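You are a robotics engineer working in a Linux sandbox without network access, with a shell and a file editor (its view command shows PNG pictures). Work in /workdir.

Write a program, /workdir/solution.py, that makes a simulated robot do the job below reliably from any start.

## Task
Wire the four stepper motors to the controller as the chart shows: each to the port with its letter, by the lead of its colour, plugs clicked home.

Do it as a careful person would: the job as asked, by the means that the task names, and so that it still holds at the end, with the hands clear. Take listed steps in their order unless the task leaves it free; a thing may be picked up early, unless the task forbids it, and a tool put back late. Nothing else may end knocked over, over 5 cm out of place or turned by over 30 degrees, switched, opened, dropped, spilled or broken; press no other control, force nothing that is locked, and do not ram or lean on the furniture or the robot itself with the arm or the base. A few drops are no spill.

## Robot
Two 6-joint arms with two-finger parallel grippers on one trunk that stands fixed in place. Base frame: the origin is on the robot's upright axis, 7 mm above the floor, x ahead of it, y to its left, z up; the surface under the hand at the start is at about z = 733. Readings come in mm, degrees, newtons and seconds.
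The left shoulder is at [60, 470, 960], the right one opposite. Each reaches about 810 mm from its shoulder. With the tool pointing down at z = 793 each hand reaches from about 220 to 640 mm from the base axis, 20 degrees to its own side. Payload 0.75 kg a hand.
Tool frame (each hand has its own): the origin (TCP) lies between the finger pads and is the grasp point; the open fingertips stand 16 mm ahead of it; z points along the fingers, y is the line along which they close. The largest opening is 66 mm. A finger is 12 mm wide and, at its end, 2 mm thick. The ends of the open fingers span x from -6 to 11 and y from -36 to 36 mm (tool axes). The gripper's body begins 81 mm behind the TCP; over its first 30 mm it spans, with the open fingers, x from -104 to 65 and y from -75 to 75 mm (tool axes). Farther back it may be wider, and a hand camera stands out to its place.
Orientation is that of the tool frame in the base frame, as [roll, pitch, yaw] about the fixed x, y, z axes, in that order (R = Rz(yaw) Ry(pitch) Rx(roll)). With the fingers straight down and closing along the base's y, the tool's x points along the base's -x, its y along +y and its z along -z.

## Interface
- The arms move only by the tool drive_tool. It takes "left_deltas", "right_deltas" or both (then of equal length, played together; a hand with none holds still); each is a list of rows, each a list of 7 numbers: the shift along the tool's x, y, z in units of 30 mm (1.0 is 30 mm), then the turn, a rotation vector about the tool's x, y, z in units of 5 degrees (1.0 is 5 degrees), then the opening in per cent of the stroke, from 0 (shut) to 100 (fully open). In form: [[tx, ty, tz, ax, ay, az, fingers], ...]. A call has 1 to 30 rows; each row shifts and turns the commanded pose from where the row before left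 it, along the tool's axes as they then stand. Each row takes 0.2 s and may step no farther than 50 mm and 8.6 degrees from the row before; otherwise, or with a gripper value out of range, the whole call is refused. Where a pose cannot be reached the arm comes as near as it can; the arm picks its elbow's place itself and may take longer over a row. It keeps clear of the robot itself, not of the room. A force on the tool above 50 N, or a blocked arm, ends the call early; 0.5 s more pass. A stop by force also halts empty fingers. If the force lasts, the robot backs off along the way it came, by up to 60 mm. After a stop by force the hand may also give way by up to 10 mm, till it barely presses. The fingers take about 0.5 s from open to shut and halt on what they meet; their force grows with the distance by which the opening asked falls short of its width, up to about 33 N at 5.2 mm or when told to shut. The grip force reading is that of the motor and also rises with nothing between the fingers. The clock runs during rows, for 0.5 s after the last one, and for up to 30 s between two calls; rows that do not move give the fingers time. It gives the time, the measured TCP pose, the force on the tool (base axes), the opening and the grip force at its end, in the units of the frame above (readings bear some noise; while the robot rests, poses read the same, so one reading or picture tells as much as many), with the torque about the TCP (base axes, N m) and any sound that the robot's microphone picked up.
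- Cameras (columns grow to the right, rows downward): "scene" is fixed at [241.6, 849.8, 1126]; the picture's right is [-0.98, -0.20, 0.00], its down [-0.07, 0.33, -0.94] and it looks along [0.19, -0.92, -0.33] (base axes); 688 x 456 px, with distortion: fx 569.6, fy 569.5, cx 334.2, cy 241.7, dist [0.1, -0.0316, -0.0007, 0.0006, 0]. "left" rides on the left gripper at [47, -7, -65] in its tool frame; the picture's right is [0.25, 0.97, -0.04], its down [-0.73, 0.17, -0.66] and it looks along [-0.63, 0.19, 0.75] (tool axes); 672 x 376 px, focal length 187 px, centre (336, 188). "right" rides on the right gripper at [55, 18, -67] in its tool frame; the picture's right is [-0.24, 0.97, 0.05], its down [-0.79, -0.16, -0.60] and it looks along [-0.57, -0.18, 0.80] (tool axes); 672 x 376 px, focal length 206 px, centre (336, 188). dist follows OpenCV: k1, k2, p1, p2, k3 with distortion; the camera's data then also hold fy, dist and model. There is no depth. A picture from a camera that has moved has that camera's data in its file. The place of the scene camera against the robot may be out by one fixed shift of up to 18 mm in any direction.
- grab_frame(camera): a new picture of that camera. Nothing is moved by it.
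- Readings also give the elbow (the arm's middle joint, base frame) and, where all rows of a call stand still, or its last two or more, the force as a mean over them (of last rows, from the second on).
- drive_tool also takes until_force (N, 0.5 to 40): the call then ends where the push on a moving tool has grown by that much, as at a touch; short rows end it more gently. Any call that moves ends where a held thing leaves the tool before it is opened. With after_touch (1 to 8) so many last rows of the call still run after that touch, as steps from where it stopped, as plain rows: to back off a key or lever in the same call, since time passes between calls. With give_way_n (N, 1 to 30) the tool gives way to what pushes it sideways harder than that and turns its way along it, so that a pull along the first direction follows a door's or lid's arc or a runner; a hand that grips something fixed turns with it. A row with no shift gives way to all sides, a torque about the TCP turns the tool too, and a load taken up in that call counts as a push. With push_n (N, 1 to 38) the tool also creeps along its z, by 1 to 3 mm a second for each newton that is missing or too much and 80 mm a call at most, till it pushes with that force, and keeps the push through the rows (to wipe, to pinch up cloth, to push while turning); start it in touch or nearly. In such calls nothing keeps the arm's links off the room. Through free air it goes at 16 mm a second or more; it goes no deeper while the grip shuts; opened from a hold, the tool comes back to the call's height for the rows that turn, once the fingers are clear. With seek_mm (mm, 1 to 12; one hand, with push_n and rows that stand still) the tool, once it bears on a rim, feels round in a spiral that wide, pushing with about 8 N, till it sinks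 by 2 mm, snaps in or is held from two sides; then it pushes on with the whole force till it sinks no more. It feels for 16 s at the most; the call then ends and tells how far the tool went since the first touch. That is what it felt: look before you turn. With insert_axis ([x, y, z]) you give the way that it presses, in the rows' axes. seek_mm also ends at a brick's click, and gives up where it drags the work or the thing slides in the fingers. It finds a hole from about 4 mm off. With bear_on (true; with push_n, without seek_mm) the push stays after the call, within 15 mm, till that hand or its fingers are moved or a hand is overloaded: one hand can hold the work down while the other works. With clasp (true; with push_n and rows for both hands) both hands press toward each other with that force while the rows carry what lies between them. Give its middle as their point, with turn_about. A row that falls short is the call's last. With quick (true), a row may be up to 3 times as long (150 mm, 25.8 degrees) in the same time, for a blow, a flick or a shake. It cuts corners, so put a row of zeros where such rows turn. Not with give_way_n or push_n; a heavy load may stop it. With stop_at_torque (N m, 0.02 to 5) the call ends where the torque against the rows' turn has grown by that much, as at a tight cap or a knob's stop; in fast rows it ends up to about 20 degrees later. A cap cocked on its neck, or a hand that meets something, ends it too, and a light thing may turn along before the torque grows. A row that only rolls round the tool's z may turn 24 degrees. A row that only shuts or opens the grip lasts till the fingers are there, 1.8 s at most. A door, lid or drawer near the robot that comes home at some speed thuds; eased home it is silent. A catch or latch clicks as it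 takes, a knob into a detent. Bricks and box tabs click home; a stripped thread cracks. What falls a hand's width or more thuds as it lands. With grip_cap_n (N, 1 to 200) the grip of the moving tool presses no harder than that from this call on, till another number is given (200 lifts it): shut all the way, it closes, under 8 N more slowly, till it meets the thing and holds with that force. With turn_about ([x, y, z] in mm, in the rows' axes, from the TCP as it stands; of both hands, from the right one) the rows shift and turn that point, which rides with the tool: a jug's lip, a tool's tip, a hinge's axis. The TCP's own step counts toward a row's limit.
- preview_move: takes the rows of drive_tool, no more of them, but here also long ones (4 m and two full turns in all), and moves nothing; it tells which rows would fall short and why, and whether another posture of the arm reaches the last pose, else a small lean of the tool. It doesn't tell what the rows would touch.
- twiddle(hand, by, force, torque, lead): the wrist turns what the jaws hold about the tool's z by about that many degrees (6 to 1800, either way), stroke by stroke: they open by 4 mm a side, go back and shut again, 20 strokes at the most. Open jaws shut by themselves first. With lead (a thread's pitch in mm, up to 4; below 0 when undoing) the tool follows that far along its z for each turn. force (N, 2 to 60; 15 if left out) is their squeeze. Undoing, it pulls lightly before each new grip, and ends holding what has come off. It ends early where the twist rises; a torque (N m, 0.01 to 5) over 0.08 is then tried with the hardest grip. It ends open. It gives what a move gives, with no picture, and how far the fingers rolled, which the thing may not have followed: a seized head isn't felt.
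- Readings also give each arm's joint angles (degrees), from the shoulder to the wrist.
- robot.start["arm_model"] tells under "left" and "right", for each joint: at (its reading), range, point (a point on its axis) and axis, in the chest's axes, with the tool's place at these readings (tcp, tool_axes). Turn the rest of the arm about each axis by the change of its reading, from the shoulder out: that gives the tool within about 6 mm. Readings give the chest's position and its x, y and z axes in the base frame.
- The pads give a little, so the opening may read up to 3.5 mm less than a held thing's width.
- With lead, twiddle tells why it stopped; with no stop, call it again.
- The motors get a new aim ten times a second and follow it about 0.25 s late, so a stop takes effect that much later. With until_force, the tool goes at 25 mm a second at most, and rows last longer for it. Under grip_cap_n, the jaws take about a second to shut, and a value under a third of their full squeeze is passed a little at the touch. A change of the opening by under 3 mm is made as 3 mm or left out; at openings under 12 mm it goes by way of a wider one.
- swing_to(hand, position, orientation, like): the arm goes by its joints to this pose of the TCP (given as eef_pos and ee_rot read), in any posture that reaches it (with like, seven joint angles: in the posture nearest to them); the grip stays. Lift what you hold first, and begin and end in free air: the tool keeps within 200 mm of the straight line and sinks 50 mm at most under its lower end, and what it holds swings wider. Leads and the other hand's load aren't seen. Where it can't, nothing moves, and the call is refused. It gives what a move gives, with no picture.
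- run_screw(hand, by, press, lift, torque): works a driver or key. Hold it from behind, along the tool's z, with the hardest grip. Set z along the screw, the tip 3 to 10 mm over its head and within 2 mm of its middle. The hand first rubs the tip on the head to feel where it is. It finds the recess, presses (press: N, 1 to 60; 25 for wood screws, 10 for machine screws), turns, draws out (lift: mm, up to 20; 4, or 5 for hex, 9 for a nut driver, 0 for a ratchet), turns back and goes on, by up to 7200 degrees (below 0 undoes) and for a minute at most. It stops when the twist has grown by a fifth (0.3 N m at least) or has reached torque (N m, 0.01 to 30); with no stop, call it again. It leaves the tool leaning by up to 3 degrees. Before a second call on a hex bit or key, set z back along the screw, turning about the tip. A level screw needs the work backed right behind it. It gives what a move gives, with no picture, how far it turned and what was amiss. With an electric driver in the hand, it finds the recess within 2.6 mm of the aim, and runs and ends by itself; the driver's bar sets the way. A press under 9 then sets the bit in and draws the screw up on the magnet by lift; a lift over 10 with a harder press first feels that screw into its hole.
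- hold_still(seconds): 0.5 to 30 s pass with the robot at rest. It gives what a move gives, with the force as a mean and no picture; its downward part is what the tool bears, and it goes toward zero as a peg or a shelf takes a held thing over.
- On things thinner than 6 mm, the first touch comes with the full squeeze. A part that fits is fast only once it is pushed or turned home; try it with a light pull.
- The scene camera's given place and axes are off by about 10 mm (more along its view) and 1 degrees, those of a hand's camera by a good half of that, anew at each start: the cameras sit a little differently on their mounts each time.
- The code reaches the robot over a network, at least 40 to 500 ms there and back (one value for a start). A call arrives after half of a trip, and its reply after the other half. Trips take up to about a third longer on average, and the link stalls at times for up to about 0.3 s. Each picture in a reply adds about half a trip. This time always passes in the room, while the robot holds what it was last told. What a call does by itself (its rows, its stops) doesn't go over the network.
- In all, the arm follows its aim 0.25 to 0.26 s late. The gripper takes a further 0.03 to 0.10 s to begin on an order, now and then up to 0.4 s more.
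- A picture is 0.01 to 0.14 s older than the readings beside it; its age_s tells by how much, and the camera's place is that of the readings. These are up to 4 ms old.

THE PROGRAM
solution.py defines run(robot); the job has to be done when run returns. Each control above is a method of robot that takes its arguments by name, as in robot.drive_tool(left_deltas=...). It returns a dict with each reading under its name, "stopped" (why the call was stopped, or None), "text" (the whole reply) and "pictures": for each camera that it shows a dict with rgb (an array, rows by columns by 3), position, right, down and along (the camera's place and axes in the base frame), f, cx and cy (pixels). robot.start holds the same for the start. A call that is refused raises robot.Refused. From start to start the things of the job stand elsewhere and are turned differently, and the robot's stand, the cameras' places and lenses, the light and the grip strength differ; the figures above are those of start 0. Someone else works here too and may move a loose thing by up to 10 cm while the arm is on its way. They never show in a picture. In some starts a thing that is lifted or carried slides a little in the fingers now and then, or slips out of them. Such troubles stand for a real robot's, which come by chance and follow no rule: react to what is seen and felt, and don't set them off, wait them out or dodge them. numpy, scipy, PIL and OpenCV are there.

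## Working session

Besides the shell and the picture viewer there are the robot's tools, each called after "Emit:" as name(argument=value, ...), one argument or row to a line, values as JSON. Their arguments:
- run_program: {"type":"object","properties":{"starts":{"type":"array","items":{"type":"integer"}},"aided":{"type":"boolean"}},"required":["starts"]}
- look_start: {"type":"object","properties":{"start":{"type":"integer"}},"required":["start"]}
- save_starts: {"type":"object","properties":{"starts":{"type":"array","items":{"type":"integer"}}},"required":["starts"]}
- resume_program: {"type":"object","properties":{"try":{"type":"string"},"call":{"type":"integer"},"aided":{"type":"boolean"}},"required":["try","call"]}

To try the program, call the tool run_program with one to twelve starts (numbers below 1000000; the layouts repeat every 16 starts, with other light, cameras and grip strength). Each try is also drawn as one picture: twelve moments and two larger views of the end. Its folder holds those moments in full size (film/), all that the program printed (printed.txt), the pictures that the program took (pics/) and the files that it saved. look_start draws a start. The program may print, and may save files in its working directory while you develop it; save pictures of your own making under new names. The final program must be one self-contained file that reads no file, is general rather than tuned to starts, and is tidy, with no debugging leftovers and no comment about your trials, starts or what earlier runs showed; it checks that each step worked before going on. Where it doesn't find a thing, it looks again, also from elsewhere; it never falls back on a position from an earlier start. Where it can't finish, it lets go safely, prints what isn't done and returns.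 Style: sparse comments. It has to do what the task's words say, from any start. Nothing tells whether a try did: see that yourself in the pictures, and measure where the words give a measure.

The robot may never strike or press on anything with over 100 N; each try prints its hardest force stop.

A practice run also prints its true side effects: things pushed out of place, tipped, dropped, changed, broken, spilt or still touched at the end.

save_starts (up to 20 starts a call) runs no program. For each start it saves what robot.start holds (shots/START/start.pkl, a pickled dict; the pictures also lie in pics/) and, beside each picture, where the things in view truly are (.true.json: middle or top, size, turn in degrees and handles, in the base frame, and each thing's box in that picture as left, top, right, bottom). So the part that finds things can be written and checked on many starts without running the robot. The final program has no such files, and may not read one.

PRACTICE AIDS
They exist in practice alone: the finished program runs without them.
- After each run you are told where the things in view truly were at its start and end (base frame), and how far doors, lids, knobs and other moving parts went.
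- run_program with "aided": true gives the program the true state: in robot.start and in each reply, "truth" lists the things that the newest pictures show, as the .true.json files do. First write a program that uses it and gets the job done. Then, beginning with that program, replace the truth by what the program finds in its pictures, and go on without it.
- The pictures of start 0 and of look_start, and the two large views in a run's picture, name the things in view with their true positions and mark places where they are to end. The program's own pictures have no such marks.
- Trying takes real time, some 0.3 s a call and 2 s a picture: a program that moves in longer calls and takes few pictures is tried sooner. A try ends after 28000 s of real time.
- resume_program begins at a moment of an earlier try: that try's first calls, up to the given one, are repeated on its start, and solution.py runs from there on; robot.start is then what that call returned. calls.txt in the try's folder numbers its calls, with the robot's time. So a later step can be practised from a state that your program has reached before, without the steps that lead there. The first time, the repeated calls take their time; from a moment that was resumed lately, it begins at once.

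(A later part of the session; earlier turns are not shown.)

```bash
cd /workdir && ls && wc -l src/*.py && cat src/g_job.py
```

```text
X.pkl
ba0.py
base.py
build.py
dev1.py
dev2.py
dev3.py
dev4.py
dev5.py
dev6.py
dev7.py
dev8.py
edit.py
exp
fits.pkl
fits2.pkl
mkres.py
mont.py
off.py
p.py
pics
res.py
runs
shots
solution.py
src
src_013
src_016
src_017
src_021
src_022
src_026
start0
summ.py
t1.py
t10.py
t11.py
t12.py
t13.py
t14.py
t15.py
t16.py
t17.py
t18.py
t19.py
t2.py
t20.py
t21.py
t22.py
t23.py
t24.py
t25.py
t26.py
t27.py
t28.py
t29.py
t3.py
t30.py
t31.py
t32.py
t33.py
t34.py
t4.py
t40.py
t41.py
t42.py
t43.py
t44.py
t5.py
t6.py
t7.py
t8.py
t9.py
v
zoom.py
   97 src/a_geom.py
   60 src/b_chain.py
  501 src/c_vision.py
  111 src/d_bench.py
  181 src/e_arm.py
  102 src/f_ground.py
  776 src/g_job.py
   29 src/z_dev.py
 1857 total


# ---------------------------------------------------------------- the job

NARROW, OPEN, WIDE = 19.0, 27.0, 44.0
PINCH, TIPS = np.array([3.35, 0, 13]), corners((-3.6, -OPEN / 2, TIP_Z), (8.3, OPEN / 2, TIP_Z))
NOSE, STAND_OFF, TRAVEL, LEAD_LENGTH, BRINK = 9.0, 22.0, 150.0, 530.0, 35.0
LYING, HELD, SEATED = (4, 4, 2, 3, 3, 10), (4, 0.7, 4, 0.3, 6, 1), (3, 0.7, 0.4, 1, 1, 2)
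SEARCH = [(400, 110, 880, 0, 60), (370, 60, 880, -15, 60), (440, 170, 880, 0, 55), (340, 150, 930, 0, 55),
          (420, 40, 900, -25, 55)]
STUDY = [(-75, 230, 125, -25, 50), (-100, 200, 135, -50, 40), (-70, 170, 150, 0, 20), (-110, 170, 150, 90, 30),
         (-100, 140, 135, 55, 35), (-95, 70, 125, 20, 45), (-90, 130, 110, 0, 50)]


class End:
    """One end of a lead, and the socket that it belongs in."""

    def __init__(self, colour, row, letter, k):
        self.colour, self.row, self.letter, self.k = colour, row, letter, k
        self.place = self.other = None
        self.roll = self.clicks = self.tries = self.misses = 0
        self.failures, self.rests = [], []

    def __str__(self):
        return f"{self.colour} lead to {self.letter} of the {self.row.name}"

    @property
    def plugged(self):
        return self.k in self.row.taken

    @property
    def done(self):
        return self.plugged and self.clicks > 0

    def failed_at(self, point, radius):
        return sum(norm(point - p) < radius for p in self.failures)


def lifted(T, height):
    """A tool pose raised by so much, at right angles to the line along which the fingers close."""
    way = EZ - T[:3, 1] * T[2, 1]
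    return shifted(T, way * height / way[2])


def standing(T, height):
    """A tool pose, moved up or down till the fingertips are at this height."""
    return lifted(T, height - apply(T, TIPS)[:, 2].min())


def tilted(P, roll):
    """A lying plug's pose when it is rolled up on a long edge, or on to its side."""
    R = turn(EX * roll)
    return P @ pose(EZ * (abs(R[2]) @ (0, 8.3, 6.4) - 6.4), R)


def hold(lean, flip=0, back=15):
    """A plug's pose in the tool frame when pinched by its sides, the fingertips level with its underside."""
    return inv(standing(hand_pose((-back, 0, 0), flip, lean) @ pose(-PINCH), -7))


PLUGGING_HOLDS = [hold(40), hold(34), hold(45), hold(28), hold(45, back=21)]
MOVING_HOLDS = [hold(lean, flip, 13) for lean in (25, 10, 40, -5, -20) for flip in (0, 180)]


def raised(T, plug, up, back=0):
    return shifted(T, EZ * up - plug[:3, 0] * back)


def apart(A, B):
    return norm(A[:3, 3] - B[:3, 3])


def littered(view, end, patch):
    """Whether another lead shows on a grid of points."""
    return sum(view.at(colour, patch).mean() for colour in COLOURS if colour != end.colour) > 0.02


def covered(view, end):
    """Whether another lead lies over an end's plug; after many tries that is put up with."""
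    top = apply(end.place, level_grid(np.arange(-25.0, 5), np.arange(-6.0, 7), 6))
    return end.tries < 9 and littered(view, end, top)


def crowded(view, end, P):
    """Whether another lead passes close by a place for a plug."""
    return littered(view, end, apply(P, level_grid(np.arange(-45.0, 14, 2), np.arange(-20.0, 21, 2), -4)))


class Job:
    def __init__(self, robot):
        self.bench = Bench()
        left, right = self.arms = [Arm(robot, hand, self.bench) for hand in HANDS]
        left.partner, right.partner = right, left
        self.arm = self.ground = self.view = None
        self.ends, self.depths = [], {}
        self.hand = hand_points(OPEN)
        for row in ROWS:
            row.taken.clear()

    def socket(self, end):
        return self.bench.socket(end.row, end.k)

    # ---- getting about

    def park(self):
        if self.arm:
            self.travel(hand_pose((280, self.arm.side * 380, 1000), self.arm.side * 70, 10))
            self.arm = None

    def use(self, arm):
        if arm is not self.arm:
            self.park()
            self.arm = arm

    def travel(self, T):
        """Moves the empty hand to a pose, crossing the bench above everything on it."""
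        arm, top = self.arm, self.bench.height + TRAVEL
        if norm(arm.tool[:2, 3] - T[:2, 3]) < 20 and norm(unstep(inv(arm.tool) @ T)[3:]) < 20:
            return arm.go(T)
        up, over = (shifted(X, EZ * max(top - X[2, 3], 0)) for X in (arm.tool, T))
        if up[2, 3] > arm.tool[2, 3] + 8:
            arm.go(up)
        if arm.route(arm.tool, over) is None:
            arm.go(hand_pose((340, arm.side * 230, 940), arm.side * 90, 10))
        arm.go(over)
        if over[2, 3] > T[2, 3]:
            arm.go(T)

    def view_from(self, T, opening=WIDE, direct=False):
        """A picture from this pose, or from as far toward it as the arm got."""
        self.arm.opening = opening
        with contextlib.suppress(Trouble):
            (self.arm.go if direct else self.travel)(T)
        return self.arm.look()

    def nearer_first(self, point):
        return sorted(self.arms, key=lambda arm: norm(point - arm.chain.shoulder))

    # ---- looking the bench over

    def study(self, arm):
        """Views both rows from many postures, to learn where they are and how the arm's readings err."""
        bench, side, views, missed = self.bench, arm.side, [], []

        def sight(T):
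            views.append(self.view_from(T, STROKE, direct=True))
            missed.extend((views[-1], row) for row in ROWS if not bench.sight(views[-1], row))

        self.use(arm)
        for x, y, z, yaw, lean in SEARCH:
            if not bench.seen >= {arm, *ROWS}:
                sight(hand_pose((x, side * y, z), side * yaw, lean))
        if not bench.seen >= {arm, *ROWS}:
            raise Trouble("the controller and the motors weren't found")
        for x, y, z, yaw, lean in STUDY:
            T = hand_pose((bench.frame[0, 3] + x, side * y, bench.height + z), side * yaw, lean)
            if arm.reaches(T) and arm.route(arm.tool, T):
                sight(T)
        bench.sight_fingers(views)
        for view, row in missed:
            bench.sight(view, row)
        note(arm.error, bench.x[-10:], bench.height, arm.lag.T)  #dbg
        note("chi", [round(float(np.sum((t['whiten'] @ t['misfit'](bench.x[t['index']])) ** 2))) for t in bench.terms])  #dbg
        return views

    def read_row(self, row):
        for x, y, z in ((-110, 0, 110), (-140, 30, 110), (-80, -30, 100), (-170, 0, 130)):
            T = self.bench.row_pose(row) @ hand_pose((x, y, z), 0, 60)
            if self.arm.reaches(T):
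                view = self.view_from(T, STROKE, direct=True)
                self.bench.sight(view, row)
                tag = pose(np.array([row.tag_x, 0, row.tag_z]) * self.bench.size)
                letters = read_letters([letter_scores(view, self.bench.socket(row, k) @ tag, 14.5) for k in range(4)])
                if letters:
                    return letters
        raise Trouble(f"the letters on the {row.name} can't be read")

    def read_chart(self):
        """Gives each lead's colour with the letters of its port and its motor."""
        frame, best = self.bench.frame, np.zeros((2, 4, 4))
        poses = [frame @ hand_pose((x, y, z), 0, lean) for x, y, z, lean in (
            (-215, -50, 240, 99), (-190, -70, 270, 101), (-215, -90, 230, 92), (-160, -110, 250, 96))]
        for T in filter(self.arm.reaches, poses):
            scores = chart_scores(self.view_from(T), frame @ pose(EX * 130))
            best = np.where((scores.max(2) > best.max(2))[..., None], scores, best)
            ports, motors = map(read_letters, best)
            if ports and motors:
                return list(zip(COLOURS, ports, motors))
        raise Trouble("the chart can't be read")

    def scan(self, arm, shift=0):
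        self.use(arm)
        spots = ((320, 90, 0), (450, 260, 0), (300, 290, 0), (340, 390, 70))[:3 + (arm.side > 0)]
        poses = [hand_pose((x + shift, arm.side * y, self.bench.height + 185), arm.side * yaw, 15)
                 for x, y, yaw in spots]
        return [self.view_from(T) for T in poses if arm.reaches(T, 2)]

    def survey(self):
        left, right = self.arms
        for self.arm in self.arms:
            self.park()
        views = self.study(right)
        letters = [None, self.read_row(ROWS[1])]
        chart = self.read_chart()
        scans = self.scan(right)
        views += self.study(left)
        letters[0] = self.read_row(ROWS[0])
        scans += self.scan(left)
        self.ground = Ground(self.bench, views + scans)
        LOG["ground"] = self.ground.heights  #dbg
        for colour, *pair in chart:
            self.depths[colour] = self.ground.depth(self.ground.cord(colour, scans))
            a, b = (End(colour, row, letter, order.index(letter)) for row, letter, order in zip(ROWS, pair, letters))
            a.other, b.other = b, a
            self.ends += [a, b]
        self.allot(scans)

    # ---- finding the plugs

    def loose_plugs(self, view, end, centre, reach):
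        """Plugs of this lead that lie near a point, leaving out the ones in sockets."""
        eye = view.cam[:3, 3]
        plugs = find_plugs(view, end.colour, centre - reach, centre + reach)
        for seated in (end, end.other):
            if seated.plugged:
                ray = apply(self.socket(seated), -13 * EX) - eye
                plugs = [(s, P) for s, P in plugs if norm(np.cross(apply(P, -13 * EX) - eye, ray)) > 20 * norm(ray)]
        return [(score - norm(P[:2, 3] - eye[:2]) / 1500, P) for score, P in plugs]

    def likely_places(self, views, ends):
        """Where the loose plugs of a lead lie: at plug-like spots that have cord about them, else at the cord's end."""
        end, found = ends[0], []
        cord = self.ground.cord(end.colour, views)
        for score, P in (plug for view in views for plug in self.loose_plugs(view, end, view.cam[:3, 3], 300)):
            rings = np.isin(range(3, 8), norm(self.ground.grid[cord] - P[:3, 3]) // 20).sum()
            found.append((score + 0.06 * rings - 0.5 * sum(e.failed_at(P[:3, 3], 25) for e in ends), P))
        places = [self.socket(end.other)] * end.other.plugged
        for score, P in sorted(found, key=lambda plug: -plug[0]):
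            if score > 0.8 and all(35 < apart(P, Q) < LEAD_LENGTH + 40 for Q in places):
                places.append(P)
        if len(places) < 2:
            places.append(self.ground.cord_end(cord, (places or [self.socket(end.other)])[0][:3, 3]))
            note("CORD END")  #dbg
        return (places + [None])[end.other.plugged:2]

    def allot(self, views):
        """Gives each open end one of its lead's plugs, the left one to the socket on the left."""
        def way(pairs):
            return sum(apart(P, self.socket(end)) ** 2 for end, P in pairs if P is not None)

        for first in self.ends[::2]:
            if ends := [end for end in (first, first.other) if not end.plugged]:
                orders = itertools.permutations(self.likely_places(views, ends))
                for end, P in min((list(zip(ends, order)) for order in orders), key=way):
                    end.place = P
                    note("at", str(end), None if P is None else (P[:3, 3], round(heading(P))))  #dbg

    def spot(self, view, end):
        """Finds an end's plug near where it was last seen."""
        plugs = [P for _, P in self.loose_plugs(view, end, end.place[:3, 3], 135)]
        if end.other.place is not None and not end.other.plugged:
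            plugs = [P for P in plugs if apart(P, end.other.place) > apart(P, end.place) / 2]
        for P in sorted(plugs, key=lambda P: apart(P, end.place)) + [end.place]:
            P = fit_plug(view, end.colour, [tilted(P, roll) for roll in (0, 22, -22, 45, -45, 68, -68, 90)], LYING)
            if P is not None:
                end.place = level(np.r_[P[:2, 3], self.bench.height + 7], heading(P))
                end.roll = wrap(2 * unstep(inv(end.place) @ P)[3]) / 2
                return True
        return False

    def peek(self, end):
        """Looks down on where an end's plug should be, and on the plugs about it. True if it is there."""
        p = np.r_[end.place[:2, 3], self.bench.height + TRAVEL]
        self.use(self.nearer_first(p)[0])
        poses = [level(p, self.arm.side * yaw) @ hand_pose((-back, 0, 0), 0, lean)
                 for back, lean in ((70, 25), (0, 5), (130, 45)) for yaw in (20, 75, -15, 120)]
        for T in [T for T in poses if self.arm.reaches(T)][end.misses % 2:][:2]:
            self.view = self.view_from(T)
            if self.spot(self.view, end):
                for other in self.ends:
                    if other is not end and not other.plugged and other.place is not None:
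                        if norm(other.place[:2, 3] - p[:2]) < 170:
                            self.spot(self.view, other)
                return True
        return False

    # ---- planning

    def exposure(self, end):
        """How far a plug is beyond the edge of the open mat; below zero on it."""
        if end.place is None or end.plugged:
            return -np.inf
        p = end.place[:3, 3]
        return max(-self.ground.value(self.ground.inland, p), apply(inv(self.bench.frame), p)[1] - 320)

    def path(self, arm, H, start, goal):
        """Tool poses that carry a plug, held as H, from start to goal without touching anything."""
        A, B = start @ inv(H), goal @ inv(H)
        if not (arm.reaches(A) and arm.reaches(B) and self.ground.clear([A, B], self.hand)):
            return None
        if abs((arm.joints_for(A) - arm.joints_for(B))[[3, 5]].sum()) > 215:
            return None
        laden = np.r_[self.hand, apply(H, corners((-30, -9, -9), (NOSE, 9, 7)))]
        for up, back in ((45, 15), (45, 60), (80, 25), (80, 70), (80, -10), (135, 45)):
            stops = [A, raised(A, start, up, back), raised(B, goal, max(up + start[2, 3] - goal[2, 3], 20), 10), B]
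            legs = [arm.route(a, b) for a, b in zip(stops, stops[1:])]
            if all(legs) and arm.reaches(shifted(stops[1], EZ * (TRAVEL - up))):
                lift, cross, sink = (map(arm.true_tool, leg) for leg in legs)
                if self.ground.clear([*lift, *sink], self.hand) and self.ground.clear(cross, laden):
                    return stops
        return None

    def plan_plugging(self, end, start):
< truncated lines 399-579 >
..., np.degrees(np.arctan2(axes[0, 1], axes[0, 0]))))
        return [hold[1:] for hold in sorted(holds, key=lambda hold: hold[0])]

    def pulls(self, end, centre):
        """Straight pulls at a point of a cord that would draw its plug on to the open mat, the best first."""
        anchor, ahead = self.socket(end.other)[:3, 3], end.place[:3, 3] - centre

        def drawback(pull):
            P = shifted(end.place, 0.85 * pull)
            p = apply(inv(self.bench.frame), P[:3, 3])[:2]
            taut = end.other.plugged * max(norm(centre + pull - anchor) + norm(ahead) + 60 - LEAD_LENGTH, 0)
            return (norm(pull) + 70 * pull @ ahead / norm(pull) / norm(ahead) + 10 * taut
                    + 3 * norm(p - np.clip(p, (-190, -230), (-100, 230))) + 100 * crowded(self.view, end, P)
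                    + 3 * sum(max(70 - apart(P, Q), 0) for Q in self.ground.plugs)
                    + 150 * (not self.ground.clear([P @ inv(hold(30))], self.hand)))

        pulls = [turn(EZ * yaw)[:, 0] * length for length in (60, 90, 120) for yaw in range(0, 360, 30)]
        return [[pose(pull)] for pull in sorted(pulls, key=drawback)[:4]]

    def hauls(self, end, centre, yaw):
        """Moves of a point of a cord that lift its hanging plug over the edge and lay it out along the rows."""
        anchor, start = self.socket(end.other) @ pose(-EZ * SOCKET_HEIGHT), level(centre, wrap(2 * yaw) / 2)
        p, side = apply(inv(anchor), centre), np.sign(self.socket(end)[1, 3] - anchor[1, 3])
        laying = [level((x, side * (norm(p) + y), z), -side * 90) for x, y, z in ((-130, -150, 175), (-165, -300, 2))]
        return [[anchor @ stop @ inv(start) for stop in (pose((-95, part * p[1], 190)), *laying)]
                for part in (0.5, 1, 0)]

    def plan_dragging(self, end, hanging):
        """An arm, a tool pose at an end's cord, and the poses to take the cord through."""
        hand = hand_points(NARROW)
        for centre, yaw in self.cord_holds(end):
            arms = self.nearer_first(centre)
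            courses = self.hauls(end, centre, yaw) if hanging else self.pulls(end, centre)
            for skew, arm, flip, lean in itertools.product((0, 30, -30), arms, (0, 180), (0, 20, 35)):
                A = standing(hand_pose(centre, yaw + flip + skew, lean) @ pose(-PINCH), self.bench.height)
                low = shifted(A, EZ * 18)
                if self.ground.clear([A], hand) and arm.reaches(A) and arm.route(shifted(A, EZ * TRAVEL), low):
                    for stops in ([move @ low for move in course] for course in courses):
                        legs = [arm.route(a, b) for a, b in zip([low, *stops], stops)]
                        if all(legs) and self.ground.clear(map(arm.true_tool, sum(legs, [])), hand):
                            note("drag", norm(centre - end.place[:3, 3]), centre, stops[-1][:3, 3], arm.hand, skew, lean, hanging)  #dbg
                            return arm, A, stops
        raise Trouble("its plug is out of the hand's reach")

    def aim_at_cord(self, end, T):
        """Shifts a tool pose on to the cord as seen from right above, where an arch in it doesn't mislead."""
        view, across = self.view_from(shifted(T, EZ * 45)), np.arange(-22.0, 23)
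        strip = apply(level(apply(T, PINCH), heading(T)), level_grid(np.arange(-4.0, 5), across, 0))
        hits = across[view.at(end.colour, strip).mean(1) > 0.3]
        note("cord hits", hits)  #dbg
        return T @ pose(EY * -hits[abs(hits - hits[abs(hits).argmin()]) < 6].mean()) if len(hits) else T

    def drag(self, end, hanging):
        """Draws a plug out of a tight spot, or back on to the bench, by its cord."""
        arm, T, stops = self.plan_dragging(end, hanging)
        end.failures.append(apply(T, PINCH))
        self.use(arm)
        T = self.aim_at_cord(end, T)
        arm.opening = NARROW
        self.lower(T)
        arm.grip(0)
        note("cord width", arm.width)  #dbg
        if not 0.4 < arm.width < 4.5:
            raise Trouble("the fingers didn't get its cord alone")
        arm.go(shifted(T, EZ * 18))
        for stop in (*stops, shifted(stops[-1], -EZ * 12)):
            arm.glide(stop, pace=10)
        end.place = None if hanging else shifted(end.place, 0.85 * (stop - T)[:3, 3] * (1, 1, 0))
        end.failures.pop()
        self.let_go()

    # ---- plugging in

    def see_socket(self, view, end):
        fit, socket = self.bench.find(view, end.row), self.socket(end)
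        return pose(apply(view.cam @ fit.T, end.row.port(end.k, fit.size)), socket[:3, :3]) if fit else socket

    def push(self, end, socket, tip, force, rock=0.0):
        """Pushes the held plug at a socket, rocking it by some degrees. Gives the tip's place in the socket."""
        arm, pivot = self.arm, pose(apply(self.arm.tool, tip), socket[:3, :3])
        moves = [(0.7, 0, 0, 0, *tilt) for tilt in ((rock, 0), (0, rock), (-rock, 0), (0, -rock), (0, 0)) if rock]
        poses = [pivot @ step(move) @ inv(pivot) @ arm.tool for move in (*moves, (1.7, 0, 0, 0, 0, 0))]
        text = arm.press(tip, socket[:3, 0] * force, poses)
        end.clicks += "snap" in text or "click" in text
        note("  push", force, rock, apply(inv(socket) @ arm.tool, tip), arm.force, arm.chain.joints(arm.aim) - arm.q)  #dbg
        return apply(inv(socket) @ arm.tool, tip)

    def push_home(self, end, socket, tip, earlier_clicks=0):
        """Pushes a plug whose nose is in the socket harder and harder, till it clicks."""
        arm, force = self.arm, 14
        start = apply(inv(socket) @ arm.tool, tip)
        for n in range(11):
            last = end.clicks > earlier_clicks
            now = self.push(end, socket, tip, force, 0 if last else 1.5 + n / 8)
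            if last or now[0] > NOSE + 4 or norm((now - start)[1:]) > 4:
                break
            force += np.clip((44 - norm(arm.force)) / 2, -2, 3) * (force < 32)
        arm.relax()

    def feel_for_mouth(self, end, socket, nose):
        """Brings the plug's tip up to the socket, each time where the mouth is likeliest, till it sinks in."""
        arm, tip, aim = self.arm, nose[:3, 3], (0, 0.4)
        face = level_grid(*[np.arange(-6, 6.1, 0.25)] * 2, 0)[..., :2]
        untried = np.ones(face.shape[:2])
        for _ in range(5):
            track = []
            for x in (-7, -5, -3, -1.4, 0, 1.3):
                arm.glide(socket @ pose((x, *aim)) @ inv(nose), free=x < -2)
                track.append(apply(inv(socket) @ arm.tool, tip))
                note("  creep", x, track[-1])  #dbg
            light, _, firm = (self.push(end, socket, tip, force, rock) for force, rock in ((4, 0), (8, 1), (12, 0)))
            note("PROBE", np.array(aim), light, firm)  #dbg
            if firm[0] > min(max(light[0] + 1.2, 1.8), 4.5):
                return True
            for p in (*track, light, firm):
                untried[(norm(face - p[1:]) < 1.2) & (p[0] > light[0] - 0.7)] = 0.1
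            # A tip that is lower than it looked is also farther ahead, and meets the face early.
            likely = np.exp(-0.5 * norm((face - (0, 1.6 * (0.4 - light[0]))) / (1.0, 1.6)) ** 2)
            aim = face.reshape(-1, 2)[cv2.blur(untried * likely, (9, 9)).argmax()]
            arm.relax()
            arm.press(tip, -socket[:3, 0], [shifted(arm.tool, -socket[:3, 0] * x) for x in (2, 5)])
            arm.glide(socket @ pose((-11, *aim)) @ inv(nose), free=False)
        return False

    def insert(self, end, H):
        """Lines the held plug up with its socket and pushes it in. Gives False if it stays out."""
        arm, nose, socket = self.arm, pose(EX * NOSE * self.bench.size), self.socket(end)

        def at(x):
            return socket @ pose(EX * x) @ inv(H @ nose)

        end.clicks = 0
        for _ in range(3):
            if not self.ground.clear([at(-5)], self.hand) or not arm.reaches(at(NOSE), 1):
                break
            arm.go(at(-STAND_OFF))
            arm.glide(at(-11), pace=3)
            view = arm.look()
            socket, before, H = self.see_socket(view, end), H, self.see_held(view, end, H)
            if norm(unstep(inv(before) @ H)) < 5 and self.feel_for_mouth(end, socket, H @ nose):
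                self.push_home(end, socket, (H @ nose)[:3, 3])
                depth = (inv(socket) @ arm.tool @ H @ nose)[0, 3]
                note("INSERT", end.clicks > 0, depth, arm.q)  #dbg
                if end.clicks or abs(depth - NOSE) < 3.5:
                    return True
                arm.press(PINCH, -socket[:3, 0] * 3, [at(0), at(-5)])
                arm.glide(at(-STAND_OFF), free=False)
        return False

    def inspect(self, end):
        """Checks a plug in its socket, and presses it again if it hasn't clicked or stands out."""
        socket, arms = self.socket(end), sorted(self.arms, key=lambda arm: arm is not self.arm)
        arm, H = next((arm, H) for margin, arm, H in itertools.product((9, 3, -np.inf), arms, PLUGGING_HOLDS)
                      if arm.reaches(socket @ inv(H), margin))
        self.use(arm)
        for last in (False, False, True):
            arm.opening = WIDE
            self.travel(raised(socket @ inv(H), socket, 30, 15))
            view = arm.look()
            socket = self.see_socket(view, end)
            P = fit_plug(view, end.colour, [socket, socket @ pose(-EX * 5)], SEATED, seated=True)
            if P is None:
                end.row.taken.discard(end.k)
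                end.place, end.clicks = None, 0
                raise Trouble("its plug isn't in the socket")
            gap = -(inv(socket) @ P)[0, 3]
            note("GAP", str(end), gap, end.clicks)  #dbg
            if gap < 1.8 and end.clicks or last:
                end.clicks *= gap < 1.8
                return
            arm.opening, T = OPEN, socket @ pose(-EX * gap) @ inv(H)
            for up in (20, 10, 2):
                arm.glide(shifted(T, EZ * up))
            arm.grip(0)
            if self.grips(17):
                self.push_home(end, socket, apply(inv(arm.tool) @ socket, EX * (NOSE - gap)), end.clicks)
            self.let_go()

    # ---- the whole

    def work_on(self, end):
        """Takes the next step with an end: plugs it in, or brings its plug to where that can be done."""
        if end.plugged:
            return self.inspect(end)
        if end.place is not None and end.misses % 5 == 4:
            end.failures.append(end.place[:3, 3])
            end.place = None
        seen = end.place is not None and self.peek(end)
        if not seen:
            arms = sorted(self.arms, key=lambda arm: arm is not self.arm)
            self.allot([view for arm in arms for view in self.scan(arm, (-40, 0, 50)[end.tries % 3])])
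            if end.place is None:
                raise Trouble("its plug wasn't found")
            seen = self.peek(end)
        self.ground.plugs = [e.place for e in self.ends if e is not end and e.place is not None]
        unseen_cord = not seen and end.other.plugged and LEAD_LENGTH - apart(end.place, end.other.place)
        seen = seen and end.misses % 5 < 2 and not covered(self.view, end)
        # Plugging one end in shoves the other along. If that lies at an edge as well, this one only makes way.
        plan = seen and not end.rests and self.exposure(end.other) > -BRINK and self.plan_moving(end)
        plugging = seen and not plan and self.plan_plugging(end, end.place)
        plan = plan or plugging or seen and self.plan_moving(end)
        note("WORK", str(end), end.place[:3, 3], heading(end.place), "PLUG" if plugging else "MOVE" if plan else "DRAG", plan and plan[0].hand, plan and round(np.degrees(np.arccos(-plan[1][2, 2]))))  #dbg
        if not plan:
            return self.drag(end, hanging=unseen_cord > 100 and self.exposure(end) > -12)
        arm, planned, stops = plan
        self.use(arm)
        H = self.pick(end, planned, stops[1], plugging)
        arm.go(stops[2])
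        if not plugging:
            return self.set_down(end, planned, stops[3])
        if not self.grips(13) and self.insert(end, H):
            end.row.taken.add(end.k)
            end.place = self.socket(end)
            self.let_go()
            return self.inspect(end)
        end.place = self.socket(end)
        for P in self.resting_places(end):
            if arm.route(arm.tool, P @ inv(planned)) and self.ground.clear([P @ inv(planned)], self.hand):
                arm.go(stops[2])
                return self.set_down(end, planned, P @ inv(planned))
        raise Trouble("its plug wouldn't go in")

    def attempt(self, action, end):
        try:
            action(end)
            end.misses = 0
        except Trouble as trouble:
            print(f"{end}: {trouble}")
            note("TROUBLE", trouble)  #dbg
            end.misses += 1
            for _ in range(3):
                with contextlib.suppress(Trouble):
                    return self.free_hand(end)

    def urgency(self, end):
        """Lead by lead from the back of the bench, the more exposed plug first; crowded and awkward ones wait."""
        if end.place is None:
            return -(end.tries // 4), -1
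        others = [e.place for e in self.ends if e is not end and e.place is not None]
        free = not touches(apply(end.place @ inv(hold(10)), self.hand), others)
        begun, exposure = any(e.tries % 4 or e.plugged for e in (end, end.other)), self.exposure(end)
        return -(end.tries // 4), free, begun, self.depths[end.colour], max(exposure, -BRINK), end.tries % 4, exposure

    @property
    def popped(self):
        """Whether a plug has been heard to come out."""
        return any(arm.popped for arm in self.arms)

    def inspect_all(self):
        """Gives True if all the plugs that were put in are still home."""
        for arm in self.arms:
            arm.popped = False
        plugged = sorted((end for end in self.ends if end.plugged), key=lambda end: self.socket(end)[1, 3])
        for end in plugged:
            self.attempt(self.inspect, end)
        return all(end.done for end in plugged) and not self.popped

    def wire(self):
        for _ in range(4):
            while open_ends := [end for end in self.ends if not end.done and end.tries < 24]:
                end = max(open_ends, key=self.urgency)
                end.tries += 1 + 3 * end.plugged
                self.attempt(self.work_on, end)
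                if self.popped:
                    self.inspect_all()
            if self.inspect_all():
                return


def run(robot):
    job = Job(robot)
    try:
        with contextlib.suppress(Trouble):
            job.survey()
        if not job.ends:
            job.survey()
        job.wire()
    except Trouble as trouble:
        print("Giving up:", trouble)
    with contextlib.suppress(Trouble):
        job.park()
    missing = [str(end) for end in job.ends if not end.done] if job.ends else ["all leads"]
    print("Not done: " + ", ".join(missing) if missing else "All eight plugs are home.")
```

```bash
cd /workdir && sed -n 268,470p src/g_job.py
```

```text
                return True
        return False

    def peek(self, end):
        """Looks down on where an end's plug should be, and on the plugs about it. True if it is there."""
        p = np.r_[end.place[:2, 3], self.bench.height + TRAVEL]
        self.use(self.nearer_first(p)[0])
        poses = [level(p, self.arm.side * yaw) @ hand_pose((-back, 0, 0), 0, lean)
                 for back, lean in ((70, 25), (0, 5), (130, 45)) for yaw in (20, 75, -15, 120)]
        for T in [T for T in poses if self.arm.reaches(T)][end.misses % 2:][:2]:
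            self.view = self.view_from(T)
            if self.spot(self.view, end):
                for other in self.ends:
                    if other is not end and not other.plugged and other.place is not None:
                        if norm(other.place[:2, 3] - p[:2]) < 170:
                            self.spot(self.view, other)
                return True
        return False

    # ---- planning

    def exposure(self, end):
        """How far a plug is beyond the edge of the open mat; below zero on it."""
        if end.place is None or end.plugged:
            return -np.inf
        p = end.place[:3, 3]
        return max(-self.ground.value(self.ground.inland, p), apply(inv(self.bench.frame), p)[1] - 320)

    def path(self, arm, H, start, goal):
        """Tool poses that carry a plug, held as H, from start to goal without touching anything."""
        A, B = start @ inv(H), goal @ inv(H)
        if not (arm.reaches(A) and arm.reaches(B) and self.ground.clear([A, B], self.hand)):
            return None
        if abs((arm.joints_for(A) - arm.joints_for(B))[[3, 5]].sum()) > 215:
            return None
        laden = np.r_[self.hand, apply(H, corners((-30, -9, -9), (NOSE, 9, 7)))]
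        for up, back in ((45, 15), (45, 60), (80, 25), (80, 70), (80, -10), (135, 45)):
            stops = [A, raised(A, start, up, back), raised(B, goal, max(up + start[2, 3] - goal[2, 3], 20), 10), B]
            legs = [arm.route(a, b) for a, b in zip(stops, stops[1:])]
            if all(legs) and arm.reaches(shifted(stops[1], EZ * (TRAVEL - up))):
                lift, cross, sink = (map(arm.true_tool, leg) for leg in legs)
                if self.ground.clear([*lift, *sink], self.hand) and self.ground.clear(cross, laden):
                    return stops
        return None

    def plan_plugging(self, end, start):
        """An arm, a hold and a path that take a plug from start into its socket."""
        socket = self.socket(end)
        for margin, arm, H in itertools.product((9, 3), self.nearer_first(start[:3, 3]), PLUGGING_HOLDS):
            if arm.reaches(socket @ inv(H), margin):
                stops = self.path(arm, H, start, socket @ pose(-EX * (NOSE + STAND_OFF)))
                if stops:
                    return arm, H, stops
        return None

    def resting_places(self, end):
        """Free places on the mat from which a plug can be taken to its socket, even if its cord turns it a little."""
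        start, far, socket, anchor = end.place, end.other.place, self.socket(end), self.socket(end.other)

        def effort(P):
            shove = self.exposure(end.other) > -BRINK and max(apart(start, far) + 10 - apart(P, far), 0)
            return (apart(P, start) + apart(P, socket) / 2 + abs(wrap(heading(P) - heading(start))) + 4 * shove
                    + 150 * crowded(self.view, end, P) + 80 * sum(apart(P, Q) < 30 for Q in end.rests))

        places = [self.bench.frame @ level((x, y, 7), yaw) for x, y, yaw in
                  itertools.product(range(-225, -80, 35), range(-270, 230, 45), range(-120, 121, 30))]
        places = [P for P in places if apart(P, start) > 25 and apart(P, anchor) < 440
                  and all(apart(P, Q) > 65 for Q in self.ground.plugs)]
        for play in (20, 0):
            for P in sorted(places, key=effort):
                if all(self.plan_plugging(end, P @ level((0, 0, 0), yaw)) for yaw in {play, -play}):
                    yield P

    def plan_moving(self, end):
        """An arm, a hold and a path that lay a plug down at a better place."""
        holds = [(arm, H) for H in MOVING_HOLDS for arm in self.nearer_first(end.place[:3, 3])
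                 if arm.reaches(end.place @ inv(H)) and self.ground.clear([end.place @ inv(H)], self.hand)]
        for goal in itertools.islice(self.resting_places(end), 12 * bool(holds)):
            for arm, H in holds:
                stops = self.path(arm, H, end.place, goal)
                if stops:
                    return arm, H, stops
        return None

    # ---- picking up and laying down

    def lower(self, T, clearance=0):
        """Lowers the open fingers at T till their tips rest lightly on the mat, or just clear it."""
        arm, T = self.arm, standing(T, self.bench.height)
        for up in (19, 17, 16):
            arm.glide(lifted(T, up))
            if norm((arm.tool - lifted(T, up))[:2, 3]) < 1.5:
                break
        for up in (10, clearance or 5):
            arm.glide(lifted(T, up), free=False)
            note("  up", up, arm.tool[:3, 3] - T[:3, 3], arm.force)  #dbg
        if arm.tool[2, 3] - T[2, 3] > 11.5:
            raise Trouble("something is in the fingers' way")
        for down in () if clearance else (1, 3, 5):
            arm.glide(shifted(T, -EZ * down), free=False)
            note("  down", down, arm.tool[:3, 3] - T[:3, 3], arm.force)  #dbg
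            if arm.tool[2, 3] - T[2, 3] + down > 2:
                break

    def pinch(self, P, T, clearance):
        """Shuts the fingers on a plug that lies at P. Gives its pose in the tool frame."""
        self.lower(T, clearance)
        H = inv(T) @ P
        H = H @ step(unstep(inv(self.arm.tool @ H) @ P) * [1, 0, 1, 0, 1, 0])
        self.arm.grip(0)
        note("width", self.arm.width / self.bench.size, "clearance", clearance)  #dbg
        if not (self.grips(13) or self.grips(17)) or clearance and self.arm.width > 17.6 * self.bench.size:
            raise Trouble("the fingers didn't get its plug alone")
        return H

    def roll_with(self, end, H):
        """Rolls the hand after a plug that its cord holds aslant. Gives the pose in which the pinch will leave it."""
        note("roll", end.roll)  #dbg
        for less in (0, 5, 10, 15) if 12 < abs(end.roll) < 58 else ():
            P = tilted(end.place, end.roll - np.sign(end.roll) * less)
            T = standing(P @ inv(H), self.bench.height)
            if self.arm.reaches(T, 2) and self.ground.clear([T], self.hand):
                self.arm.go(lifted(T, 25))
                return P
        return end.place

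    def pick(self, end, planned, over, plugging):
        """Pinches an end's plug and lifts it. Gives its pose in the tool frame."""
        arm, expected = self.arm, end.place
        arm.opening = WIDE
        self.travel(over)
        clearance = 0
        for first in (True, False):
            view = arm.look()
            if not (self.spot(view, end) or first):
                raise Trouble("its plug has gone")
            if apart(expected, end.place) > 12 or abs(heading(inv(expected) @ end.place)) > 20:
                raise Trouble("its plug has moved")
            if covered(view, end):
                raise Trouble("its plug lies under another lead")
            flanks = apply(end.place, level_grid(np.arange(-25.0, -5), np.arange(-15.0, 16), -5))
            clearance = 5.5 if littered(view, end, flanks) else clearance
            if first:
                arm.opening = OPEN
                arm.glide(shifted(end.place @ inv(planned), EZ * 25), pace=8)
        P = self.roll_with(end, planned)
        H = self.pinch(P, P @ inv(planned), clearance * (P is end.place))
        if plugging and self.grips(17):
            H = self.see_held(arm.look(), end, H)
            P = arm.tool @ H
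            T = standing(P @ inv(planned), self.bench.height)
            if abs(unstep(inv(planned) @ H)[4]) > 8 and arm.reaches(T, 2) and self.ground.clear([T], self.hand):
                note("REGRASP")  #dbg
                arm.grip(OPEN)
                H = self.pinch(P, T, clearance)
                H = self.see_held(arm.look(), end, H)
        arm.go(over @ planned @ inv(H) if arm.reaches(over @ planned @ inv(H)) else over)
        return H

    def grips(self, width):
        return abs(self.arm.width - width * self.bench.size) < 1.6

    def see_held(self, view, end, H):
        """The held plug's pose in the tool frame; small changes in height and pitch are hard to see and count less."""
        if not self.grips(17):
            raise Trouble("its plug isn't between the fingers")
        P, nose = self.arm.tool @ H, pose(EX * NOSE)
        guesses = [P @ step([x - 15, 0, 0, 0, pitch, 0]) @ pose(EX * 15)
                   for x, pitch in ((0, 0), (0, 14), (0, -14), (0, 28), (0, -28), (-6, 0), (6, 0))]
        seen = fit_plug(view, end.colour, guesses, HELD)
        if seen is None:
            raise Trouble("its plug has slipped in the fingers")
        change = unstep(inv(P @ nose) @ seen @ nose)
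        note("held", change)  #dbg
        if abs(change[4]) < 5:
            change[[0, 2, 4]] *= (0.5, 0.5, 0.2) if abs(change[2]) < 2.5 else (1, 1, 0.2)
        return H @ nose @ step(change) @ inv(nose)

    def let_go(self):
        arm = self.arm
        arm.grip(max(OPEN, min(arm.width + 8, WIDE)))
        arm.glide(shifted(arm.tool, EZ * 25 - arm.tool[:3, 2] * 20), pace=10)

    def set_down(self, end, H, T):
        """Lays the held plug on the mat; one that is held edgewise is rolled so that it tips flat."""
        arm, end.place, hand = self.arm, T @ H, hand_points(WIDE)
        end.rests.append(end.place)
        arm.go(shifted(T, EZ * 45))
        way = (-1) ** len(end.rests)
        for way in (way, -way) if self.grips(13) else ():
            rolled, aside = tilted(end.place, 55 * way) @ inv(H), -30 * way * end.place[:3, 1]
            rolled = shifted(rolled, EZ * (self.bench.height + 4 - apply(rolled, hand)[:, 2].min()))
            if arm.route(arm.tool, rolled) and self.ground.clear([rolled, shifted(rolled, aside)], hand):
                arm.go(rolled)
                arm.grip(WIDE)
                arm.glide(shifted(rolled, aside))
                return arm.go(shifted(T, aside + EZ * 25))
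        arm.glide(shifted(T, EZ * 12), pace=10)
        arm.glide(shifted(T, EZ * 2), free=False)
        self.let_go()

    def free_hand(self, end):
        """Gently gets rid of whatever the hand holds."""
```

```bash
cd /workdir && cat src/e_arm.py src/z_dev.py build.py edit.py
```

```text
# ---------------------------------------------------------------- moving an arm

STROKE = 66.0
ROW_UNITS = np.array([30, 30, 30, 5, 5, 5.0])
STIFFNESS = np.array([55, 230, 210, 80, 150, 10.0])
FRICTION = np.array([0.25, 0.65, 0.58, 0.28, 0.28, 0.3])
WAIST_TORQUE = 5.3
HULL = np.array([(x, side * y, z) for side in (1, -1) for x, y, z in (
    (-100, 15, -112), (-32, 53, -74), (32, 53, -74), (-42, 71, -137), (42, 71, -137), (5, 36, 0), (-25, 25, -200))])
DECK_EDGE, DECK_TOP, COLUMN_RADIUS = 186.0, 897.0, 115.0


class Trouble(Exception):
    """A step didn't go as it should."""


class Arm:
    """Moves one arm to true poses, allowing for its reading errors and the friction in its joints.

    A joint comes to rest behind its command by a sag plus its friction, taken the way it last went.
    Both, in degrees, are tracked by a Kalman filter.
    """

    def __init__(self, robot, hand, bench):
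        self.robot, self.hand, self.side, self.bench = robot, hand, SIDE[hand], bench
        self.chain = Chain(robot.start["arm_model"][hand], np.round(robot.start["chest position"]))
        self.mat_tint, self.opening, self.partner, self.popped = np.array([-0.28, -0.1]), STROKE, None, False
        self.lag = np.c_[np.zeros(6), FRICTION]
        self.restart(robot.start)

    def restart(self, reply):
        self.read(reply)
        self.aim, self.command, self.way = self.chain.tool(self.q), self.q, np.zeros(6)
        self.doubt = np.tile(np.diag([0.4, 0.1]) ** 2, (6, 1, 1))

    def read(self, reply):
        position, angles, joints, self.width, force = (
            reply[f"{self.hand}_{key}"] for key in ("eef_pos", "ee_rot", "joint angles", "width", "contact_force"))
        q = self.chain.joints(pose(position, Rotation.from_euler("xyz", angles, degrees=True).as_matrix()))
        joints = np.array(joints)[JOINTS]
        self.q, self.force = q if abs(q - joints).max() < 2 else joints, np.array(force)

    @property
    def error(self):
        return self.bench.x[self.bench.of_arm[self.hand]]

    def true_tool(self, q, error=None):
        error = self.error if error is None else error
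        return self.chain.tool(q + error[:6] + error[6:12] * self.chain.weight(q))

    @property
    def tool(self):
        return self.true_tool(self.q)

    def joints_for(self, T):
        """The joint readings at which the tool is truly at T."""
        q = self.chain.joints(T) - self.error[:6]
        return q - self.error[6:12] * self.chain.weight(q)

    def room(self, q):
        """How far a posture keeps off the joints' limits, the straight elbow and wrist, and the robot's body."""
        room = np.minimum(q - self.chain.range[:, 0], self.chain.range[:, 1] - q) * [1, 3, 1, 1, 1, 1]
        p = apply(self.chain.tool(q), HULL)
        deck = np.maximum(p[:, 0] - DECK_EDGE, p[:, 2] - DECK_TOP)
        column = norm((p - self.chain.shoulder)[:, :2]) - COLUMN_RADIUS + 0.6 * np.maximum(p[:, 2] - DECK_TOP, 0)
        return min(*room, q[4] - 6, (q[2] + self.error[2] - self.chain.crank) / 4, deck.min(), column.min())

    def reaches(self, T, margin=4):
        return self.room(self.joints_for(T)) > margin

    def lines(self, A, B):
        """Postures along a straight line: turning the shortest way, or the way the wrist's joints go."""
        qa, qb, move = self.chain.joints(A), self.chain.joints(B), unstep(inv(A) @ B)
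        n = int(max(norm(move[:3]) / 24, norm(move[3:]) / 7, abs(qb - qa).max() / 9) + 1)
        parts = np.arange(n + 1) / n
        direct = [between(A, B, t) for t in parts]
        by_joints = (pose(T[:3, 3], self.chain.tool(qa + t * (qb - qa))[:3, :3]) for t, T in zip(parts, direct))
        for poses in (direct, by_joints):
            postures = [self.joints_for(T) for T in poses]
            if abs(np.diff(postures, axis=0)).max() < 40:
                yield postures[1:]

    def route(self, A, B):
        """Postures along a straight line; None if one is out of reach."""
        return next((line for line in self.lines(A, B) if min(map(self.room, line)) > 1.5), None)

    def drive(self, commands):
        """Commands these postures one after the other. Gives the replies' text."""
        aims, text = [self.aim], ""
        for command in commands:
            start, goal = aims[-1], self.chain.tool(np.clip(command, *(self.chain.range + [0.5, -0.5]).T))
            move = unstep(inv(start) @ goal)
            n = int(max(norm(move[:3]) / 40, norm(move[3:]) / 8) + 1)
            aims += [between(start, goal, (k + 1) / n) for k in range(n)]
        for part in (aims[k:k + 31] for k in range(0, len(aims) - 1, 30)):
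            rows = [[*(unstep(inv(a) @ b) / ROW_UNITS).round(7).tolist(), 100 * self.opening / STROKE]
                    for a, b in zip(part, part[1:])]
            try:
                reply = self.robot.drive_tool(**{self.hand + "_deltas": rows})
            except self.robot.Refused as refusal:
                raise Trouble(f"a move of the {self.hand} arm was refused ({refusal})") from refusal
            self.aim = part[-1]
            self.read(reply)
            text += reply["text"]
            self.popped |= "pop" in text
            trace(self, reply, {})  #dbg
            if reply["stopped"] or "out of reach" in text:
                self.restart(reply)
                self.partner.restart(reply)
                raise Trouble(f"the {self.hand} arm was stopped ({reply['stopped'] or 'out of reach'})")
        return text

    def lead(self, postures):
        """Commands that bring the joints through these postures; none turns back for a trifle."""
        rest, commands = self.q, []
        for q in postures:
            moving = abs(q - rest) > np.where(np.sign(q - rest) == self.way, 0.02, 0.1)
            self.way, rest = np.where(moving, np.sign(q - rest), self.way), np.where(moving, q, rest)
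            self.command = np.where(moving, q + self.lag[:, 0] + self.way * self.lag[:, 1], self.command)
            commands.append(self.command)
        return commands

    def follow(self, postures, free=True):
        """Goes through these postures and, in free air, learns from where the joints come to rest."""
        start, before = self.q, self.command
        self.drive(self.lead(postures))
        distance = abs(postures[-1] - start).max()
        self.doubt += np.diag([0.025 + 0.004 * min(distance, 50), 0.01 + 0.001 * min(distance, 50)]) ** 2
        noise = min(0.1 + 0.05 * distance / len(postures), 0.3)
        for j in np.flatnonzero((self.command != before) & free):
            h, P = np.array([1, self.way[j]]), self.doubt[j]
            gain = P @ h / (h @ P @ h + noise ** 2)
            self.lag[j] += gain * np.clip(self.command[j] - self.q[j] - h @ self.lag[j], -1, 1)
            self.doubt[j] = P - np.outer(gain, h @ P)
        self.lag = np.clip(self.lag, [-3, 0.05], [3, 1.5])

    def go(self, T):
        """A free move, in a straight line as far as the arm allows."""
        postures = self.route(self.tool, T) or next(self.lines(self.tool, T), None)
        self.follow(postures or np.linspace(self.q, self.joints_for(T), 40)[1:])

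    def glide(self, T, pace=5.0, free=True):
        """A short, slow move."""
        start = self.tool
        n = int(norm(T[:3, 3] - start[:3, 3]) / pace + 1)
        self.follow([self.joints_for(between(start, T, (k + 1) / n)) for k in range(n)], free)

    def press(self, point, force, poses):
        """Goes through these poses with the soft joints so bent that the tool's point exerts a force.

        What would bend the waist too far is made up by pushing along the arm.
        """
        lever = self.chain.lever(self.q, apply(self.tool, point))[:, :3]
        aside = np.cross(EZ, force)
        excess = lever[0] @ force - np.clip(lever[0] @ force, -WAIST_TORQUE, WAIST_TORQUE)
        if excess:
            force = force - aside * excess / (lever[0] @ aside)
        commands = [self.chain.joints(self.aim)]
        for command in self.lead([self.joints_for(T) for T in poses]):
            command = command + np.degrees(lever @ force / STIFFNESS)
            commands += list(np.linspace(commands[-1], command, int(abs(command - commands[-1])[0] / 0.6) + 2)[1:])
        return self.drive(commands[1:])

    def relax(self):
        """Takes the load off the joints where the arm stands."""
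        self.command, self.way = self.q + self.lag[:, 0], np.zeros(6)
        self.drive(np.linspace(self.chain.joints(self.aim), self.command, 7)[1:])

    def grip(self, opening):
        self.opening = opening
        self.drive([self.command] * 3)

    def look(self):
        """A picture, taken late enough not to date from the last move."""
        time.sleep(0.3)
        reply = self.robot.grab_frame(camera=self.hand)
        view = View(reply["pictures"][self.hand], self)
        keep(view, reply)  #dbg
        return view


import pickle, time as _time, traceback
np.set_printoptions(precision=2, suppress=True, linewidth=220)
LOG = {"views": [], "moves": []}
CLOCK = [0.0, 0]
def note(*a):
    with open("notes.txt", "a") as f:
        print("%6.1f #%d" % tuple(CLOCK), *[round(float(x), 2) if isinstance(x, (float, np.floating)) else x for x in a], file=f)
def trace(arm, reply, options):
    CLOCK[0] = reply["time"]; CLOCK[1] += 1
    extra = [l for l in reply["text"].split("\n") if not l.startswith(("time", "left_", "right_", "chest", "left joints", "right joints", "stops so far"))]
    if extra: note("TEXT", extra)
    LOG["moves"].append(dict(hand=arm.hand, aim=arm.aim, q=arm.q, force=arm.force, width=arm.width, t=reply["time"], options=options, n=CLOCK[1], moment=reply[arm.hand + "_moment"], lag=arm.lag.copy(), truth=[t for t in reply.get("truth") or [] if "plug" in t["name"]]))
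def keep(view, reply):
    CLOCK[1] += 1
    view.truth = reply.get("truth"); view.n = CLOCK[1]
    LOG["views"].append(dict(hand=view.arm.hand, q=view.q, width=view.width, x=view.arm.bench.x.copy(), n=CLOCK[1], truth=view.truth, tint=view.arm.mat_tint,
                             pic={k: v for k, v in reply["pictures"][view.arm.hand].items() if k != "rgb"}))
_run = run
def run(robot):
    LOG["model"] = robot.start["arm_model"]; t = _time.process_time()
    try:
        _run(robot)
    except Exception:
        traceback.print_exc(file=__import__("sys").stdout); raise
    finally:
        note("cpu", _time.process_time() - t)
        pickle.dump(LOG, open("log.pkl", "wb"))
import glob,sys,re
final='final' in sys.argv
files=sorted(glob.glob('/workdir/src/[a-y]_*.py'))+[a for a in sys.argv[1:] if a.endswith('.py')]
src=''.join(open(f).read() for f in files)
if final: src=''.join(l for l in src.splitlines(True) if not l.rstrip().endswith('#dbg'))
else: src+=open('/workdir/src/z_dev.py').read()
compile(src,'solution.py','exec'); open('/workdir/solution.py','w').write(src); print(len(src.splitlines()),'lines')
import re
def sub(f,a,b):
    s=open(f).read(); assert s.count(a)==1,(f,a,s.count(a)); open(f,'w').write(s.replace(a,b))
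def func(f,name,new,indent='    '):
    s=open(f).read(); m=re.search(r'^%sdef %s\(.*?(?=^\n?%s(def |# ----|@)|^\n*\S|\Z)'%(indent,name,indent),s,re.S|re.M) if indent else re.search(r'^def %s\(.*?(?=^\n\n\S|\Z)'%name,s,re.S|re.M)
    assert m,name; open(f,'w').write(s[:m.start()]+new.strip('\n')+'\n'*bool(new.strip())+s[m.end():])
```

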